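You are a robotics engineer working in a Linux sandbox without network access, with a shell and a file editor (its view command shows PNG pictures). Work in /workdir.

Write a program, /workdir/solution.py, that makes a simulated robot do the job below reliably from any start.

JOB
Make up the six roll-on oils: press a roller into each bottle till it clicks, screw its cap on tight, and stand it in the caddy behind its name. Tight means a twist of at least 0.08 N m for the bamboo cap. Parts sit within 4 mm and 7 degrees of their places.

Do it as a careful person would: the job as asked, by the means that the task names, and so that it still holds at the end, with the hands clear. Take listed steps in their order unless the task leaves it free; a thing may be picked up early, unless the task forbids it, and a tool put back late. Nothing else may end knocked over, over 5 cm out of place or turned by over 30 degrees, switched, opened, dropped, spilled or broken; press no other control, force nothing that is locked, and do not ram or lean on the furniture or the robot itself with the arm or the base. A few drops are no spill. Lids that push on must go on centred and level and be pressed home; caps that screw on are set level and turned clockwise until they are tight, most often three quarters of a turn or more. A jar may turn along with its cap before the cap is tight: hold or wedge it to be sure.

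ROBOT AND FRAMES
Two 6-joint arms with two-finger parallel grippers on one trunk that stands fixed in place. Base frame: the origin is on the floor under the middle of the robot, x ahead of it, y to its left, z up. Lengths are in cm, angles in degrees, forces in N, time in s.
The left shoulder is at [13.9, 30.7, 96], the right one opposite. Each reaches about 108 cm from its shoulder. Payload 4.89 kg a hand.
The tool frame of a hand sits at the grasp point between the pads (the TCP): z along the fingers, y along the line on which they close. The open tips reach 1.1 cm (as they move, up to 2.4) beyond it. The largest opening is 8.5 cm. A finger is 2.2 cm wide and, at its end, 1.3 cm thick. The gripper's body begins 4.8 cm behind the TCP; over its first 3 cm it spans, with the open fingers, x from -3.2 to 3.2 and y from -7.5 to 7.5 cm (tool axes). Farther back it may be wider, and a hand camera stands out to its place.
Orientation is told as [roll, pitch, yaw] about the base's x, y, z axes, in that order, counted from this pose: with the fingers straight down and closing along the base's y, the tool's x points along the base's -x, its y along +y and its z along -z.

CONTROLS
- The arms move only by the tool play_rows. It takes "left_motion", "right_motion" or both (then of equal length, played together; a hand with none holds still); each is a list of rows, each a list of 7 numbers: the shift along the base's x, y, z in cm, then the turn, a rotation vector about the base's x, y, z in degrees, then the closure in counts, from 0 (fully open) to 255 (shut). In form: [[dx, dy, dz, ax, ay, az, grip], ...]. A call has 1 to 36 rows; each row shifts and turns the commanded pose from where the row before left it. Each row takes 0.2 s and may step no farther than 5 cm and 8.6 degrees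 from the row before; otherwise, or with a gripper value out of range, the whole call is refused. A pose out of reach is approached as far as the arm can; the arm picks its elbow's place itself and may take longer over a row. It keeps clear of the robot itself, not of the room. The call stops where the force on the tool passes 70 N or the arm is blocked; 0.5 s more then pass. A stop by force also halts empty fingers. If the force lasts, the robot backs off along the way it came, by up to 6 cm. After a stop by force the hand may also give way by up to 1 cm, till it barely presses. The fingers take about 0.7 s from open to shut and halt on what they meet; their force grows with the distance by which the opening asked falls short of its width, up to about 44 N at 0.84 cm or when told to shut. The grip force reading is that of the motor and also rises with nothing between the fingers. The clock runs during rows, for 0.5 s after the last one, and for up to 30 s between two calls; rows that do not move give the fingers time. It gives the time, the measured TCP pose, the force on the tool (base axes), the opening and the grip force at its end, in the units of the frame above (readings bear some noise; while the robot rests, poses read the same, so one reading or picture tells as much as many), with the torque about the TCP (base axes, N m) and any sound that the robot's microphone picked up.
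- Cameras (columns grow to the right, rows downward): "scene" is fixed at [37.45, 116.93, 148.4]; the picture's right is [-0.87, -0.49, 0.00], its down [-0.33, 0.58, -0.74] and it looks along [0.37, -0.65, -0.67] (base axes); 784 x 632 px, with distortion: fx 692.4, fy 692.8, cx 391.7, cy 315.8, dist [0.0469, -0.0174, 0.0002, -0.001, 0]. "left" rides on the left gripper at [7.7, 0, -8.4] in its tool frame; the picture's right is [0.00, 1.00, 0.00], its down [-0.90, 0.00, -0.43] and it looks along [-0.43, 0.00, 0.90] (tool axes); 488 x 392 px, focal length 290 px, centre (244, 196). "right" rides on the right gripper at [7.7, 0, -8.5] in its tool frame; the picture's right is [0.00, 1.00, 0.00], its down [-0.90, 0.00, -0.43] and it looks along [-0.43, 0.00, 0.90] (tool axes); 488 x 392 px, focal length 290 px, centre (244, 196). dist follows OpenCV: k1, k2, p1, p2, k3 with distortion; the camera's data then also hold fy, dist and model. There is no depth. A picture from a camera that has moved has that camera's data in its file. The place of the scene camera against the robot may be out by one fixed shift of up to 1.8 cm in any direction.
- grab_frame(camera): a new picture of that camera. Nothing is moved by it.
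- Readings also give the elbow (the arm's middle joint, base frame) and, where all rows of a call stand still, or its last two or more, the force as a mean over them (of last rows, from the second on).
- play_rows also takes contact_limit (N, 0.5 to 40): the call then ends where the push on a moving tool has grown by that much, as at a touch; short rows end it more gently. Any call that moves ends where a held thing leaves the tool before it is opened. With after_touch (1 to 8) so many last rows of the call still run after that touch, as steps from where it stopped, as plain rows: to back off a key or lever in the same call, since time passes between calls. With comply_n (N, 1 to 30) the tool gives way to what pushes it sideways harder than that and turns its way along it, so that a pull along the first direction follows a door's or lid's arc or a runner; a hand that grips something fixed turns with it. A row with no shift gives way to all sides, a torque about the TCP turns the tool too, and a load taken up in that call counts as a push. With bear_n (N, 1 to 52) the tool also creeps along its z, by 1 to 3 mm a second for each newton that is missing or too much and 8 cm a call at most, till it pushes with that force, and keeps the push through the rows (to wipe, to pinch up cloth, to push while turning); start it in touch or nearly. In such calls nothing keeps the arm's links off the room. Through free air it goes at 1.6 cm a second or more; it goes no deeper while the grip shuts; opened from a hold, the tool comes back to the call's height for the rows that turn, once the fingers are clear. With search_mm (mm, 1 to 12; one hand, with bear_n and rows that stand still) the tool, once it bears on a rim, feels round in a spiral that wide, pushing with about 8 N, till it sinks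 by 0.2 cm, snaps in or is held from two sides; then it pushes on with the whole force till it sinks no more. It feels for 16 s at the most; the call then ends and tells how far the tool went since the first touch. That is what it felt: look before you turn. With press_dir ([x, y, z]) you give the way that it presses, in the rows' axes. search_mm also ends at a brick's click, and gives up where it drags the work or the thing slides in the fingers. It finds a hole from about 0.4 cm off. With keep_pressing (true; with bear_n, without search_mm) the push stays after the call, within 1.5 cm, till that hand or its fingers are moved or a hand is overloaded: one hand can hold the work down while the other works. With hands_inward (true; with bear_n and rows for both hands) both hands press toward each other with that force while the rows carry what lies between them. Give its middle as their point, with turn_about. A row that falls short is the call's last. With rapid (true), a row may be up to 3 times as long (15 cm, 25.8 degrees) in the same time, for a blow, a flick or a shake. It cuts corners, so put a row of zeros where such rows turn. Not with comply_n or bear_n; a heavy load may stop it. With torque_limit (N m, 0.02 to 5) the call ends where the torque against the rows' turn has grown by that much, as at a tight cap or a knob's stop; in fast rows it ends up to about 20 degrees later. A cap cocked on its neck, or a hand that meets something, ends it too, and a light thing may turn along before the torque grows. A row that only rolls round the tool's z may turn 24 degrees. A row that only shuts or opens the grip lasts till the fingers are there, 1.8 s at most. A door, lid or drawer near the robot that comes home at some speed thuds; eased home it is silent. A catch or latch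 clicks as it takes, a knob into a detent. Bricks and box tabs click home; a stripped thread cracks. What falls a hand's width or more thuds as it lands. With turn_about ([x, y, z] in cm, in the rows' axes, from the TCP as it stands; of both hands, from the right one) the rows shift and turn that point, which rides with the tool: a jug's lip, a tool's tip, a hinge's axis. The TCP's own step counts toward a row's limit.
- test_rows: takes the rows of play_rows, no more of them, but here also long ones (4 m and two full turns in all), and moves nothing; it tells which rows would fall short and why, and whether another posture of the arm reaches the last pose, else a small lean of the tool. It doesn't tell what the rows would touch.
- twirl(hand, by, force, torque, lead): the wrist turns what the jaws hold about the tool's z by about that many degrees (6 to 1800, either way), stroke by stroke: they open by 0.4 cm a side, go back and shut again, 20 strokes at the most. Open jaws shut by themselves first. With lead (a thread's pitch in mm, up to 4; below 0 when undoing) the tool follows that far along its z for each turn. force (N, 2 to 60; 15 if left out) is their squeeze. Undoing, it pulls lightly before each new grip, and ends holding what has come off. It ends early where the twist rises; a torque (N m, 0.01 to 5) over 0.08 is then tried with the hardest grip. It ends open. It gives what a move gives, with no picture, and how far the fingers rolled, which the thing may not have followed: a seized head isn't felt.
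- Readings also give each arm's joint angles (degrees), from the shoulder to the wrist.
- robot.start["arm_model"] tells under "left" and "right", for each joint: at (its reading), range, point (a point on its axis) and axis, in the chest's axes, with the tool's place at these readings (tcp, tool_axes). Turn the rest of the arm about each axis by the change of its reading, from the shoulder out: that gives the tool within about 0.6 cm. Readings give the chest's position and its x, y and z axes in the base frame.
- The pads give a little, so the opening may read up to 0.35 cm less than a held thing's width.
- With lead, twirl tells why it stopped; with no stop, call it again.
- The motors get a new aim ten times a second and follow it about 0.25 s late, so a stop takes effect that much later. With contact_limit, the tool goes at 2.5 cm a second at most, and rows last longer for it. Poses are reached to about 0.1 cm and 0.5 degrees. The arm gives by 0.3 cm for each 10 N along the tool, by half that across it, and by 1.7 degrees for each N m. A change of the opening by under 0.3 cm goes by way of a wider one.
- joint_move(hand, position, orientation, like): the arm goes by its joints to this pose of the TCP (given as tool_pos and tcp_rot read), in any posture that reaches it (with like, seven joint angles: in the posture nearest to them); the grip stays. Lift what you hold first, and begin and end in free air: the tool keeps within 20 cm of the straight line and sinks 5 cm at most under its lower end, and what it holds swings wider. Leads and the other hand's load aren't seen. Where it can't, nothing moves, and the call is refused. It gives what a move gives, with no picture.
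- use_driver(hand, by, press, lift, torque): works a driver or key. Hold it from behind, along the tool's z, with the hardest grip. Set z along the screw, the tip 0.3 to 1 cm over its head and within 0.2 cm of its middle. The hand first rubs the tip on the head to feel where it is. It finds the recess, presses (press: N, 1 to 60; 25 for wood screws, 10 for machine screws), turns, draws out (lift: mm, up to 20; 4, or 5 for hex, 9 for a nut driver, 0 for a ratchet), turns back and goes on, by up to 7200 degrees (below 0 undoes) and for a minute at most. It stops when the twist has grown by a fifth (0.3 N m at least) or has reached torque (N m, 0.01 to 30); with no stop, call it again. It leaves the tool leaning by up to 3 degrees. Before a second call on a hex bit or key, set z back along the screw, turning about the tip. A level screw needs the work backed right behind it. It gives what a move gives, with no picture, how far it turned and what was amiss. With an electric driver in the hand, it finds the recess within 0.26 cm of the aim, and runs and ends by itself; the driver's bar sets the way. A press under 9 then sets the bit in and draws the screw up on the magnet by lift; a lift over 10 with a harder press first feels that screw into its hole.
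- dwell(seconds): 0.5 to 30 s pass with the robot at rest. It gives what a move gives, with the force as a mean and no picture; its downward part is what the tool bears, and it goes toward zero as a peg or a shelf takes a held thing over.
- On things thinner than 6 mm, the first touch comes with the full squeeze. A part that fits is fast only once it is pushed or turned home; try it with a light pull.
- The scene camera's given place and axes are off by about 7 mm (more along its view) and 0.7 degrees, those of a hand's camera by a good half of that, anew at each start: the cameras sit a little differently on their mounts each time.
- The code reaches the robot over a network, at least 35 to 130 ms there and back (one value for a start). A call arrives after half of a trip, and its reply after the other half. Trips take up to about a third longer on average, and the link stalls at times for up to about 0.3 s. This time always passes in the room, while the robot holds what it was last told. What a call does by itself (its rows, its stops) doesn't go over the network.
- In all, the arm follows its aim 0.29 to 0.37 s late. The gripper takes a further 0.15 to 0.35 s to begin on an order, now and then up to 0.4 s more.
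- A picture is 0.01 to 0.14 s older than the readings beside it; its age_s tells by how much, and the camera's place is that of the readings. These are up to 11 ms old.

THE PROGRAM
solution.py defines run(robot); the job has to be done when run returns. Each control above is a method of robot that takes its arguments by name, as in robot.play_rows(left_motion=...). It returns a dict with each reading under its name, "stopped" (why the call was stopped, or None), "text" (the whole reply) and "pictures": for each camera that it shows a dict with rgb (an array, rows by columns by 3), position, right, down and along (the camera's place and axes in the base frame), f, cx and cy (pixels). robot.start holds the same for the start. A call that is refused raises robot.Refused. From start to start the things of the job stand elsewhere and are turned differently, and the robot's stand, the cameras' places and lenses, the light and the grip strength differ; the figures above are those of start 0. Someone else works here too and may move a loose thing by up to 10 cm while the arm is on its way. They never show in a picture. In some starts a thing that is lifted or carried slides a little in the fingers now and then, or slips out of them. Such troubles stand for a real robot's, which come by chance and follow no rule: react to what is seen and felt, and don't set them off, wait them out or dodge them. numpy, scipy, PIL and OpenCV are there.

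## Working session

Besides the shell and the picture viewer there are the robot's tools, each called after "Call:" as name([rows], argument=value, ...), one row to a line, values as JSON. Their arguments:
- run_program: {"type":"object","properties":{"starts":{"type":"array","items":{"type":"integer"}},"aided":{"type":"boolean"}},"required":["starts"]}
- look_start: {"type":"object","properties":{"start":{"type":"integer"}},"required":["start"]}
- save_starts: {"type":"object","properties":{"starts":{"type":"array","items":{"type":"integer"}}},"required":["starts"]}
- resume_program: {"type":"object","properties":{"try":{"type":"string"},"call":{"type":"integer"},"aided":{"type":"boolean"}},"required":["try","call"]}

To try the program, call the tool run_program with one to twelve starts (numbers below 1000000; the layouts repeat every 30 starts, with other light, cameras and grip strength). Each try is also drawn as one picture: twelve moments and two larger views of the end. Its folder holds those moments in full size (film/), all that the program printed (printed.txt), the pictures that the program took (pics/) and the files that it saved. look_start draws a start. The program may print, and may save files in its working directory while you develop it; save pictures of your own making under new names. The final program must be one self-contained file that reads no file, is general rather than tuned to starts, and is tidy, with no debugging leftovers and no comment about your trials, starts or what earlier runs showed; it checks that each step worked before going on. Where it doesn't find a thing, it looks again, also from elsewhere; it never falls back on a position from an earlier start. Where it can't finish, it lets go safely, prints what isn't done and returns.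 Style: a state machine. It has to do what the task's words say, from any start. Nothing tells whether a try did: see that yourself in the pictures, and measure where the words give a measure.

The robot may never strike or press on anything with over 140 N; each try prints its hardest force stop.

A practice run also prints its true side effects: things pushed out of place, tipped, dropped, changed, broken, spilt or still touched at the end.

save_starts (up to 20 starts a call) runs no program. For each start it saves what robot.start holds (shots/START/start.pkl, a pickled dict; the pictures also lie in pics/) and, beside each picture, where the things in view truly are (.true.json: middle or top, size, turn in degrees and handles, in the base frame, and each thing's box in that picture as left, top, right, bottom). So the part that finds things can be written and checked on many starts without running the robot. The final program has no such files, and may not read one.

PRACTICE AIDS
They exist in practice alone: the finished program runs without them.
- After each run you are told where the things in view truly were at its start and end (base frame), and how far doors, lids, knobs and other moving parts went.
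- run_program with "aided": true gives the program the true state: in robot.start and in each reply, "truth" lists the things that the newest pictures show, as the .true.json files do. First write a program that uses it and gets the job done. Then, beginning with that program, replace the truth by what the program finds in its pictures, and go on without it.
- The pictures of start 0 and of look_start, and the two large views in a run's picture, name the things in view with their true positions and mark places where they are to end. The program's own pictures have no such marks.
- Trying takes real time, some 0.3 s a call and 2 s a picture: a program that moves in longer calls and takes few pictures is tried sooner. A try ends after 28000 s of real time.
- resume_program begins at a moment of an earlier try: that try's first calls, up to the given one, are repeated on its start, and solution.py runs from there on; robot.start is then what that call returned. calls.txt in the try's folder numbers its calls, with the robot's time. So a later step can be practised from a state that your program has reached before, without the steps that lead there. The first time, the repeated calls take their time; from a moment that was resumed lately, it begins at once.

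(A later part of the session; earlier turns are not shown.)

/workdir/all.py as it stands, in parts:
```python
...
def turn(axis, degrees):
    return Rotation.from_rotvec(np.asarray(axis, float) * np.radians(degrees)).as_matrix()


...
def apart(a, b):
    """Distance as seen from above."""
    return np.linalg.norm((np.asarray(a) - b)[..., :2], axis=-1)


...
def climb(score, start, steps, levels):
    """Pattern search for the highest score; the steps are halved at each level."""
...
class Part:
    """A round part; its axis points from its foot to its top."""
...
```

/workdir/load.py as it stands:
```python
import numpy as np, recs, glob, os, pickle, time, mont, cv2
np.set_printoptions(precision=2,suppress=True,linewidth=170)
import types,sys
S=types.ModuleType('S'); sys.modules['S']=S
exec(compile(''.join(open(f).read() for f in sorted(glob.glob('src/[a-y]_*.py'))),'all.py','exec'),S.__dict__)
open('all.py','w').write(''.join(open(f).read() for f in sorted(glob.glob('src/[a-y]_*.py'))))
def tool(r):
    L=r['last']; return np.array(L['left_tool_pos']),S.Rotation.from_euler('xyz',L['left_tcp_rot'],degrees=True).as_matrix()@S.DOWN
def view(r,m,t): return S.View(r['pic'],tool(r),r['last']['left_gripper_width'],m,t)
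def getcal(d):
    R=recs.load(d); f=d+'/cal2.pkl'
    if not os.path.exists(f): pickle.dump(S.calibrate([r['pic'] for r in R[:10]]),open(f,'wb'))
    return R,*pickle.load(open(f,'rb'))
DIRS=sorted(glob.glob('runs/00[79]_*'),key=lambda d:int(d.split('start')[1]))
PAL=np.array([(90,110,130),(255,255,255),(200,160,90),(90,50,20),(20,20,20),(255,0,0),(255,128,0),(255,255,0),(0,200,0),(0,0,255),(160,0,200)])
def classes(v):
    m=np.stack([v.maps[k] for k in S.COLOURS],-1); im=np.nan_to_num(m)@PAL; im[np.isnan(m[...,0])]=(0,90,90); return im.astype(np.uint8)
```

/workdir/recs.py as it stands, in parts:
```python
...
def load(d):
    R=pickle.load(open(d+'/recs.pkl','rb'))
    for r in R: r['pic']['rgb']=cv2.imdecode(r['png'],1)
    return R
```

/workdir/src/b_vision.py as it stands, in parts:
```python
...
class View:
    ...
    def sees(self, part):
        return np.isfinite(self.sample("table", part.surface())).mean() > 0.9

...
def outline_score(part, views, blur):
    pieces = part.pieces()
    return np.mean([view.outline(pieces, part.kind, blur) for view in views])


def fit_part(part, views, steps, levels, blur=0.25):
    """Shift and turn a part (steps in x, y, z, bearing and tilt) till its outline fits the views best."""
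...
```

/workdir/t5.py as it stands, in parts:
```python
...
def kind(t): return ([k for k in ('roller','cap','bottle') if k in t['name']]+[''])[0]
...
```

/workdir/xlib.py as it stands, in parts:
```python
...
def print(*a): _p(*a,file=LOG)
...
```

View /workdir/v/a.png

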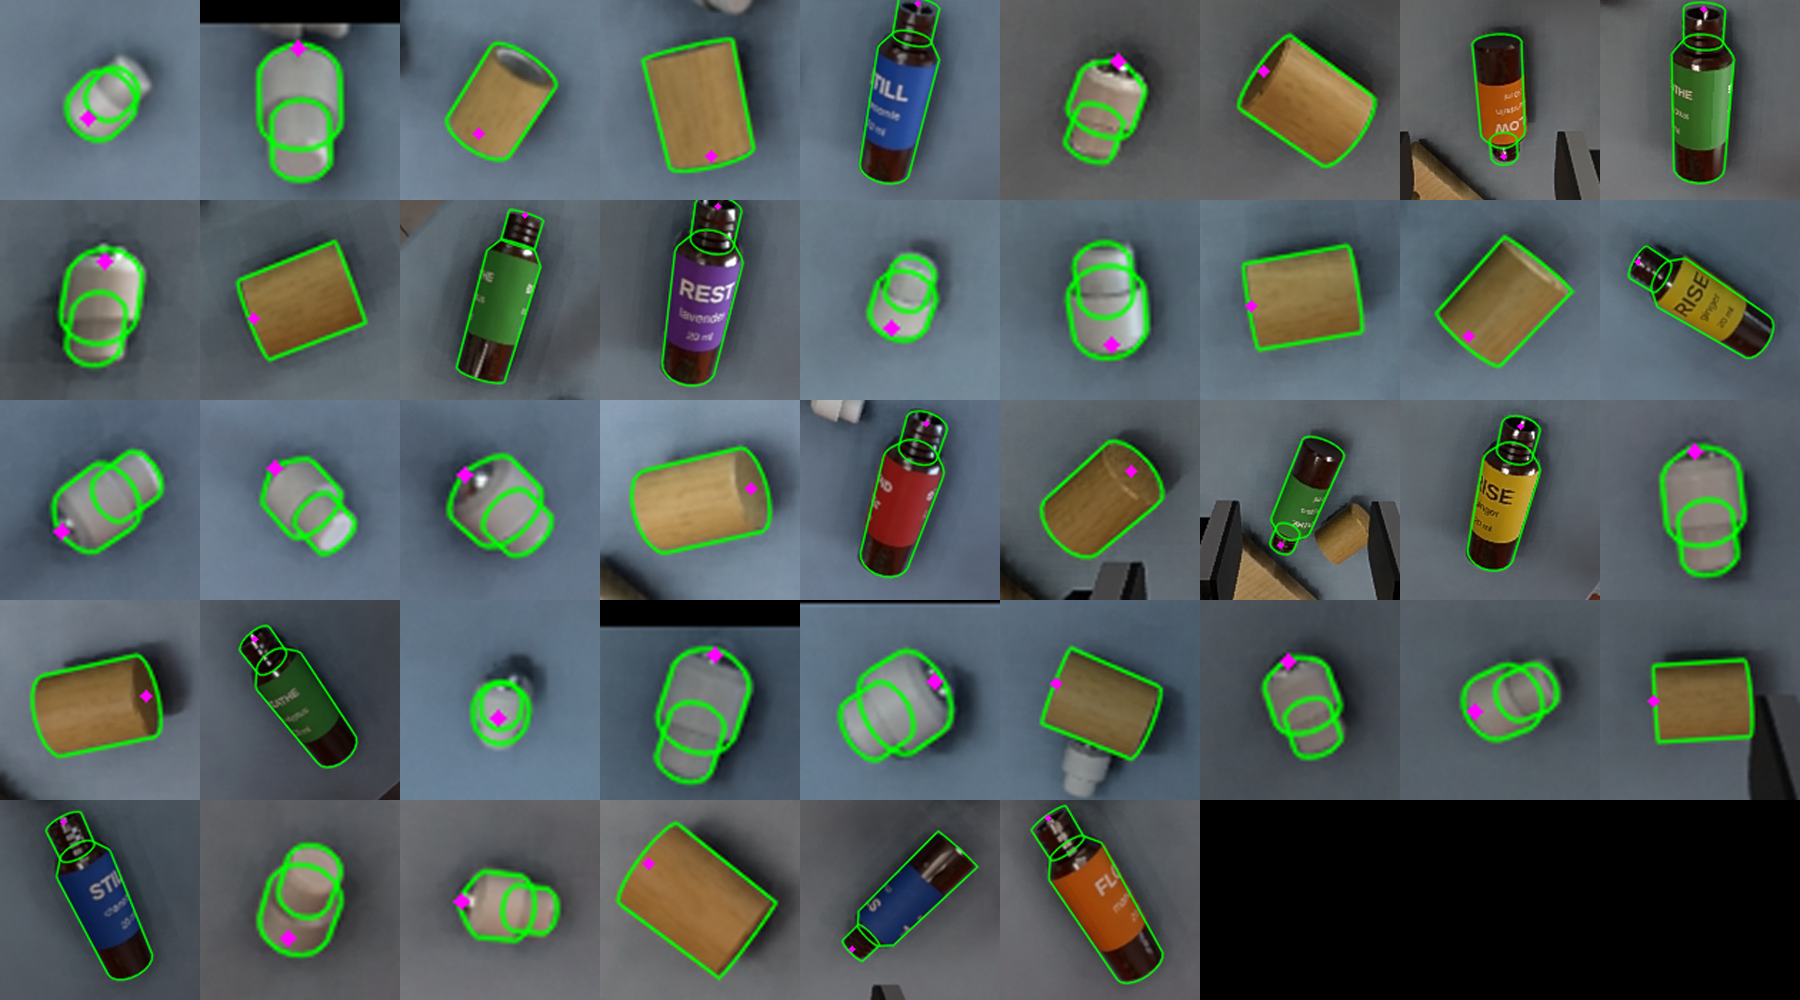

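```bash
cd /workdir && cat > t7.py <<'E'
from t5 import *
import copy
K=sys.argv[1]; D=[]
for d in DIRS[6:]:
    R,m,F=getcal(d); sc=pickle.load(open(d+'/scene.pkl','rb'))
    for i,r in enumerate(R[:-1]):
        if r['tag']=='fallen '+K and R[i+1]['tag']==r['tag']:
            V=[view(q,m,sc.table) for q in R[i:i+2]]; q=tool(r)[0]
            for v in V: v.maps={k:v.maps[k] for k in (K,'table')}
            for t in R[i+1]['truth']:
                c=np.array(t['centre'])
                if kind(t)==K and S.apart(c,q)<11 and all(v.sees(S.Part(K,c,S.Z)) for v in V) and t['tilt'] in (0,90,135):
                    c[2]=sc.table+{0:S.LENGTH[K]/2,90:S.RADIUS[K],135:.9}[t['tilt']]
                    g=max((S.Part(K,c,S.turn(S.Z,y)@S.turn(S.Y,t['tilt'])@S.Z) for y in range(0,360,10)),key=lambda p:S.outline_score(p,V,.25))
                    D.append([S.fit_part(g,V,(.1,.1,0,4,0),3)[0],V])
def setshape(x):
    if K=='roller': S.SHAPES[K]=([(x[0],x[1]),(x[2],x[1])],[(x[2],x[3]),(x[4],x[3]),(x[5],x[6])])
    else: S.SHAPES[K]=([(0,x[0]),(x[1],x[0]),(x[2],x[3])],[(x[2],x[3]),(x[4],x[3])])
x=[0,.53,.8,.75,1.7,2.0,.4] if K=='roller' else [1.3,5.6,6.2,.8,7.4]
def sc_(x): setshape(x); return np.mean([S.outline_score(p,V,.25) for p,V in D])
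for it in range(3):
    x,s=S.climb(sc_,x,[.06]*len(x),2); setshape(x); print(x,s)
    for e in D: e[0]=S.fit_part(e[0],e[1],(.05,.05,0,2,0),2)[0]
for p,V in D:
    if K=='roller':
        row=[]
        for tilt,h in ((0,1.125),(90,.75),(135,.9)):
            c=p.middle.copy(); c[2]+=h-{0:1.125,90:.75,135:.9}[round(p.tilt)]
            row.append(max(S.fit_part(S.Part(K,c,S.turn(S.Z,y)@S.turn(S.Y,tilt)@S.Z),V,(.1,.1,0,15,0),3)[1] for y in range(0,360,90)))
        print(round(p.tilt),np.array(row))
E
(python t7.py roller > o0.txt & python t7.py bottle > o1.txt; wait; cat o0.txt o1.txt)
```

```text
[0.06 0.56 0.77 0.75 1.7  2.   0.34] 0.85566795
[0.06 0.56 0.77 0.75 1.7  2.   0.31] 0.86139375
[0.06 0.56 0.77 0.75 1.7  2.   0.31] 0.86191255
90 [0.62 0.89 0.85]
135 [0.6  0.75 0.85]
0 [0.89 0.55 0.66]
0 [0.87 0.66 0.81]
90 [0.65 0.85 0.82]
0 [0.82 0.57 0.66]
90 [0.68 0.86 0.89]
90 [0.58 0.83 0.75]
90 [0.66 0.81 0.77]
90 [0.67 0.88 0.87]
90 [0.62 0.83 0.81]
90 [0.59 0.86 0.79]
90 [0.71 0.89 0.8 ]
90 [0.6  0.82 0.79]
90 [0.58 0.87 0.82]
90 [0.62 0.87 0.86]
135 [0.61 0.91 0.93]
90 [0.62 0.8  0.76]
135 [0.66 0.79 0.9 ]
90 [0.62 0.88 0.86]
[1.33 5.54 6.35 0.77 7.25] 0.6577666
[1.33 5.54 6.38 0.74 7.25] 0.69239366
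[1.33 5.54 6.38 0.74 7.22] 0.69739044
```

```bash
cd /workdir
grep -h -i "heard\|stopped\|sank\|reach" runs/008_start0/log.txt runs/009_start10/log.txt runs/007_start3/log.txt runs/007_start5/log.txt runs/005_start0/log.txt | sed 's/.*\[\(.\)\(left joints\|stopped\|heard\)/\2/' | cut -c1-420 | sort | uniq | head -30; cat e2.py | head -40; python - <<'E'
import pickle
d=pickle.load(open('/workdir/shots/0/start.pkl','rb'))
print(d['text'][:1500]); print(d['arm_model']['left'])
E
```

```text
 t 155.4 left [70.91, 105.16, 90.79] [-0.2, -0.3, 35.7] F [0.2, 0.1, -0.4] T [0.0, 0.0, -0.04] w 2.56 27.8 ['left hand out of reach, approached as far as the arm can: row 16 (row 16: joint 3 at its end (1 is at the shoulder); short by 3.0 ']
 t 161.2 left [71.87, 115.73, 89.22] [5.5, -18.6, 43.4] F [-0.1, 0.4, -0.4] T [-0.01, 0.04, -0.01] w 4.23 0.0 ['left hand out of reach, approached as far as the arm can: row 7 (row 7: joint 3 at its end (1 is at the shoulder); short by 0.9 cm']
 t 162.2 left [71.81, 115.69, 89.04] [5.8, -17.9, 39.8] F [0.5, -0.1, -0.3] T [0.02, -0.04, -0.04] w 4.23 0.1 ['left hand out of reach, approached as far as the arm can: row 1 (row 1: joint 3 at its end (1 is at the shoulder); short by 0.2 cm']
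 t 163.2 left [71.76, 115.62, 90.01] [5.9, -18.0, 39.8] F [-1.2, 0.6, 0.2] T [0.03, -0.01, 0.0] w 4.23 0.0 ['left hand out of reach, approached as far as the arm can: row 1 (row 1: joint 3 at its end (1 is at the shoulder); short by 1.1 cm']
 t 178.0 left [77.73, 71.08, 78.18] [0.2, -0.1, 89.5] F [0.7, 0.0, 0.3] T [0.0, 0.04, -0.02] w 3.15 0.0 ['stops so far: 1, the hardest at 70 N', 'stopped in row 5 (left hand): the force on the tool passed its limit at 70 N (the readings are from after the stop); the commanded']
 t 188.4 left [78.06, 71.35, 78.89] [0.1, 0.1, 89.5] F [-1.1, 0.1, 5.4] T [0.0, 0.01, 0.04] w 1.5 36.4 ['stops so far: 1, the hardest at 70 N', "stopped in row 1 (left hand): the force on the tool changed by as much as was asked; the commanded pose now lies on the row's line"]
 t 210.0 left [63.32, 61.47, 77.39] [0.0, 0.0, -29.3] F [0.0, 0.9, 0.7] T [0.03, 0.02, -0.04] w 1.56 37.0 ['stops so far: 1, the hardest at 70 N', "stopped in row 1 (left hand): the force on the tool changed by as much as was asked; the commanded pose now lies on the row's line"]
 t 59.7 left [77.34, 97.7, 90.85] [0.2, -0.4, 41.2] F [-0.5, 0.0, 0.0] T [0.0, 0.03, 0.0] w 1.5 27.9 ['left hand out of reach, approached as far as the arm can: row 8 (row 8: joint 3 at its end (1 is at the shoulder); short by 1.0 cm']
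 t 65.9 left [76.73, 105.78, 89.3] [-0.8, -10.6, 28.4] F [0.5, -0.4, 0.0] T [-0.01, -0.01, 0.01] w 4.2 0.0 ['left hand out of reach, approached as far as the arm can: row 5 (row 5: joint 3 at its end (1 is at the shoulder); short by 0.7 cm']
 t 66.8 left [76.61, 105.7, 89.21] [-0.3, -10.3, 24.3] F [0.0, 0.6, -0.1] T [-0.04, 0.03, 0.0] w 4.2 0.2 ['left hand out of reach, approached as far as the arm can: row 1 (row 1: joint 3 at its end (1 is at the shoulder); short by 0.2 cm']
 t 67.8 left [76.66, 105.63, 90.07] [-0.3, -10.5, 24.4] F [-0.3, -0.8, 0.4] T [-0.02, -0.01, 0.0] w 4.2 0.1 ['left hand out of reach, approached as far as the arm can: row 1 (row 1: joint 3 at its end (1 is at the shoulder); short by 1.1 cm']
 t 87.5 left [68.39, 107.48, 91.09] [0.4, -0.2, 26.7] F [0.5, -0.1, 0.0] T [-0.01, -0.06, 0.01] w 2.59 27.7 ['left hand out of reach, approached as far as the arm can: row 25 (row 25: joint 3 at its end (1 is at the shoulder); short by 0.8 ']
 t 89.4 left [68.16, 108.09, 90.27] [0.4, -0.3, 26.7] F [-0.5, -0.2, 0.4] T [0.03, -0.04, 0.01] w 2.59 28.0 ['left hand out of reach, approached as far as the arm can: row 1 (row 1: joint 3 at its end (1 is at the shoulder); short by 2.2 cm']
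 t 91.6 left [68.07, 108.33, 90.28] [0.4, -0.4, 27.2] F [0.1, -0.4, -0.2] T [-0.01, -0.01, -0.02] w 4.2 0.0 ['left hand out of reach, approached as far as the arm can: row 1 (row 1: joint 3 at its end (1 is at the shoulder); short by 2.0 cm']
 t 92.8 left [67.95, 108.75, 89.85] [0.5, -0.7, 15.9] F [0.6, 0.6, 0.8] T [0.03, 0.01, 0.01] w 4.2 0.0 ['left hand out of reach, approached as far as the arm can: row 2 (row 2: joint 3 at its end (1 is at the shoulder); short by 0.4 cm']
 t 94.0 left [67.85, 108.94, 89.92] [0.6, -0.8, 15.9] F [-0.5, -0.7, -0.9] T [-0.02, 0.03, 0.01] w 4.2 0.1 ['left hand out of reach, approached as far as the arm can: row 1 (row 1: joint 3 at its end (1 is at the shoulder); short by 3.4 cm']
RES search t 124.6 left [64.08, 21.05, 84.05] [-0.3, 0.0, 30.0] F [0.9, -0.3, 0.5] T [0.03, -0.04, -0.01] w 1.48 43.7 ['the left tool went since the first touch: [-0.35, -0.1, -0.77]', 'heard: snap', 'stopped in row 3 (left hand): it sank and bears again, or is held from two sides; the commanded pose is now the measured one']
heard: pop']
heard: snap']
heard: thud']
stopped in row 1 (left hand): the force on the tool changed by as much as was asked; the commanded pose now lies on the row's line"]
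stopped in row 1 (left hand): the held thing left the tool; the commanded pose is now the measured one']
stopped in row 3 (left hand): the held thing left the tool; the commanded pose is now the measured one']
stopped in row 4 (left hand): the force on the tool changed by as much as was asked; the commanded pose now lies on the row's line"]
stopped in row 5 (left hand): the force on the tool changed by as much as was asked; the commanded pose now lies on the row's line"]
stopped in row 9 (left hand): the force on the tool changed by as much as was asked; the commanded pose now lies on the row's line"]
def run(robot):
    h=H(robot)
    B=np.array([64.,21.,77.2])
    R=rot(Z,30)@rot(Y,-82)@R0@rot(Z,180)
    h.move('right',[48,5,100],tag='r')
    h.take(robot.joint_move(hand='right',position=[50,12,88],orientation=list(to_rpy(R)),like=[37.6,60.1,0,70.7,30.7,-82.7,-1.3]),'right')
    h.move('right',B-R[:,2]*12,R,grip=cnt(4.6),tag='r')
    goto(h,'right',B-R[:,2]*1.2,R,tag='r')
    goto(h,'left',[66.8,57.6,88],R0,grip=cnt(4.2))
    goto(h,'left',[66.8,57.6,81.0],R0)
    h.jaw('left',255); h.snap('left','b1'); h.show('blue',[66,57])
    Rl=rot(Z,30)@R0
    h.move('left',[66.8,57.6,90],R0)
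    goto(h,'left',[64,21,90],Rl); h.snap('right','b2');h.snap('left','b3'); h.show('blue',[66,57])
    goto(h,'left',[64,21,81.5],Rl)
    h.move('left',[64,21,80.5],Rl,contact_limit=3,n=4,tag='down')
    h.snap('right','b4'); h.show('blue',[66,57])
    h.jaw('left',cnt(4.2))
    h.move('left',[64,21,88],Rl)
    h.jaw('right',255)
    h.snap('right','b5'); h.snap('left','b6'); h.snap('scene','b7');h.show('blue',[66,57])
    h.move('left',[64,21,92],Rl)
    goto(h,'left',[63.6,73.8,90],R0,grip=cnt(3))
    goto(h,'left',[63.6,73.8,77.55],R0)
    h.jaw('left',255); h.snap('left','b8')
    h.move('left',[63.6,73.8,90],R0)
    b=h.near('blue',[64,21])['centre']
    goto(h,'left',[b[0],b[1],90],Rl)
    goto(h,'left',[b[0],b[1],85.5],Rl)
    h.snap('right','b9'); h.snap('left','b10'); h.snap('scene','b11');h.show('blue',[66,57]); h.show('roller',b)
clock: 0.0
left_tool_pos: [50.64, 56.8, 106.25]
left_tcp_rot: [0.0, 0.0, 0.0]
left_ft_force: [0.0, 0.9, 0.2]
left_wrist_torque: [-0.02, 0.0, -0.03]
left_gripper_width: 8.51
left_gripper_force: 0.1
left_joint angles: [-34.9, -4.5, 0.0, 106.1, 101.6, 90.0, -34.9]
left_elbow: [3.51, 39.35, 138.13]
right_tool_pos: [56.04, 0.95, 101.92]
right_tcp_rot: [0.0, -0.1, 0.0]
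right_ft_force: [0.5, 0.4, 0.3]
right_wrist_torque: [0.01, 0.0, 0.05]
right_gripper_width: 8.5
right_gripper_force: 0.0
right_joint angles: [28.9, 22.7, 0.0, 80.7, 103.5, 90.0, 28.9]
right_elbow: [20.04, -33.41, 135.04]
chest position: [-0.01, 0.01, 96.0]
chest axes: [[1.0, 0.0, 0.0], [0.0, 1.0, 0.0], [0.0, 0.0, 1.0]]
{'at': [-34.9, -4.51, 0.0, 106.14, 101.63, 90.0, -34.9], 'range': [[-170.0, 170.0], [-95.0, 112.0], [0.0, 0.0], [2.0, 164.0], [-66.0, 273.0], [-170.0, 170.0], [-175.0, 175.0]], 'point': [[6.0, 42.0, 0.0], [13.9, 30.68, 0.0], [13.9, 30.68, 0.0], [3.66, 39.51, 42.37], [35.15, 61.48, 34.47], [42.41, 51.06, 34.47], [50.62, 56.79, 24.47]], 'axis': [[0.0, 0.0, -1.0], [-0.5722, 0.8201, 0.0], [0.0, 0.0, 0.0], [-0.5722, 0.8201, 0.0], [0.5722, -0.8201, 0.0], [0.8201, 0.5722, 0.0], [-0.0001, 0.0, 1.0]], 'slides': [False, False, False, False, False, False, False], 'tcp': [50.62, 56.79, 10.26], 'tool_axes': [[-1.0, 0.0, -0.0001], [0.0, 1.0, 0.0], [0.0001, 0.0, -1.0]]}grep: runs/005_start0/log.txt: No such file or directory
```

```bash
cd /workdir && ls && cat src/a_base.py
```

```text
all.py
cal.py
cal2.py
e1.py
e2.py
e3.py
e4.py
e5.py
e6.py
e7.py
e8.py
f1.py
f2.py
geo.py
kin.py
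load.py
mont.py
o0.txt
o1.txt
pics
recs.py
rel.py
runs
shots
solution.py
src
start0
t1.py
t2.py
t3.py
t4.py
t5.py
t6.py
t7.py
tr.py
v
xlib.py
"""Make up six roll-on oils.

The left hand looks, fetches and screws. The right hand lies level at the table's edge and serves as a
vise for the bottle in work. Lengths are in cm, angles in degrees, forces in N, all in the base frame.
"""
from dataclasses import dataclass, replace
from itertools import combinations, product

import cv2
import numpy as np
from scipy import ndimage
from scipy.optimize import least_squares
from scipy.spatial.transform import Rotation

X, Y, Z = np.eye(3)
DOWN = np.diag([-1.0, 1.0, -1.0])

# The oils in the order of their names along the caddy.
OILS = ("red", "orange", "yellow", "green", "blue", "purple")

# Each part as convex pieces of (height, radius) rings. An "oil" is a bottle with its cap on.
SHAPES = {
    "roller": ([(0, 0.53), (0.8, 0.53)], [(0.8, 0.75), (1.7, 0.75), (1.9, 0.55), (2.25, 0.15)]),
    "cap": ([(0, 1.3), (3.1, 1.3)],),
    "bottle": ([(0, 1.3), (5.6, 1.3), (6.2, 0.8)], [(6.2, 0.8), (7.4, 0.8)]),
    "oil": ([(0, 1.3), (9.4, 1.3)],),
}
LENGTH = {kind: pieces[-1][-1][0] for kind, pieces in SHAPES.items()}
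RADIUS = {kind: max(r for piece in pieces for _, r in piece) for kind, pieces in SHAPES.items()}

CADDY_SIZE = (35.0, 8.0, 3.2)
CADDY_PITCH = 5.6
HOLE_ROW, HOLE_DEPTH = 1.2, 2.2
NAME_ROW, NAME_SIZE = -2.2, (4.8, 2.0)
BOARD_HEIGHT, BOARD_HOLE_FLOOR = 1.8, 1.0

# The stretch in front of the left arm in which things are looked for: x from, x to, y from, y to.
WORK_AREA = (56.0, 108.0, 2.0, 122.0)


# ---------------------------------------------------------------------------------------- geometry

def turn(axis, degrees):
    return Rotation.from_rotvec(np.asarray(axis, float) * np.radians(degrees)).as_matrix()


def heading(degrees):
    return turn(Z, degrees) @ X


def bearing(vector):
    return np.degrees(np.arctan2(vector[1], vector[0]))


def unit(vector):
    return vector / np.linalg.norm(vector)


def wrap(degrees):
    return (degrees + 180) % 360 - 180


def apart(a, b):
    """Distance as seen from above."""
    return np.linalg.norm((np.asarray(a) - b)[..., :2], axis=-1)


def lattice(*axes):
    return np.stack(np.meshgrid(*axes, indexing="ij"), -1).reshape(-1, len(axes))


def climb(score, start, steps, levels):
    """Pattern search for the highest score; the steps are halved at each level."""
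    best, steps = np.array(start, float), np.array(steps, float)
    top = score(best)
    for _ in range(levels):
        for _ in range(8):
            before = top
            for step in np.diag(steps)[steps > 0]:
                for trial in (best + step, best - step):
                    value = score(trial)
                    if value > top:
                        best, top = trial, value
                        break
            if top == before:
                break
        steps /= 2
    return best, top


@dataclass(eq=False)
class Part:
    """A round part; its axis points from its foot to its top."""
    kind: str
    middle: np.ndarray
    axis: np.ndarray
    colour: str = ""
    floor: float = 0.0  # the height of the surface that it stands on or in

    @property
    def tilt(self):
        return np.degrees(np.arccos(np.clip(self.axis[2], -1, 1)))

    @property
    def upright(self):
        return self.tilt < 1

    def at(self, height):
        return self.middle + np.multiply.outer(height - LENGTH[self.kind] / 2, self.axis)

    def rings(self, profile, count=20):
        across = unit(np.cross(self.axis, Z if abs(self.axis[2]) < 0.9 else X))
        angles = np.linspace(0, 2 * np.pi, count, endpoint=False)
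        circle = np.outer(np.cos(angles), across) + np.outer(np.sin(angles), np.cross(self.axis, across))
        heights, radii = np.array(profile, float).T
        return (self.at(heights)[:, None] + radii[:, None, None] * circle).reshape(-1, 3)

    def pieces(self):
        return [np.maximum(self.rings(profile), [-np.inf, -np.inf, self.floor]) for profile in SHAPES[self.kind]]

    def surface(self):
        heights, radii = np.concatenate(SHAPES[self.kind]).T
        levels = np.linspace(0, heights[-1], int(heights[-1] / 0.7) + 2)
        return self.rings(np.c_[levels, np.interp(levels, heights, radii)], 12)

    def distance(self, point):
        """From a point to the part's axis."""
        height = (point - self.at(0)) @ self.axis
        return np.linalg.norm(point - self.at(np.clip(height, 0, LENGTH[self.kind])))

    def overlaps(self, other):
        return min(self.distance(other.middle) / RADIUS[self.kind], other.distance(self.middle) / RADIUS[other.kind]) < 1


@dataclass
class Block:
    """A box on the table, given by the middle of its top."""
    top: np.ndarray
    yaw: float
    size: tuple

    def place(self, along, across):
        u, v = heading(self.yaw), heading(self.yaw + 90)
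        return self.top + np.multiply.outer(along, u) + np.multiply.outer(across, v)

    def covers(self, points, margin=0.0):
        local = np.abs((points - self.top) @ turn(Z, self.yaw))
        return (local[..., 0] < self.size[0] / 2 + margin) & (local[..., 1] < self.size[1] / 2 + margin)

    def surface(self):
        spans = [np.linspace(-side / 2, side / 2, int(side / 0.7) + 2) for side in self.size[:2]]
        top = self.place(*lattice(*spans).T)
        rim = top[~self.covers(top, -0.1)]
        return np.vstack([top] + [rim - Z * drop for drop in np.arange(0.7, self.size[2], 0.7)])


def slot(colour):
    """How far from the caddy's middle the name and the hole of an oil are."""
    return (OILS.index(colour) - 2.5) * CADDY_PITCH


# ----------------------------------------------------------------------------------------- gripper

def tip_reach(opening):
    """How far the fingertips stand beyond the TCP; they swing on links."""
    return np.sqrt(5.75 ** 2 - (opening / 2 - 0.57) ** 2) - 3.3


def finger_boxes(opening):
    """Boxes (low corner, high corner) in the tool frame that hold the finger on the +y side."""
    tip, half = tip_reach(opening), opening / 2
    return [((-1.15, half, tip - 3.2), (1.15, half + 1.6, tip)),
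            ((-1.5, half - 0.2, tip - 5.1), (1.5, min(half + 3.3, 7.5), tip - 3.2)),
            ((-2.0, 0.0, -7.8), (2.0, min(half + 5.3, 7.5), tip - 5.1))]
```

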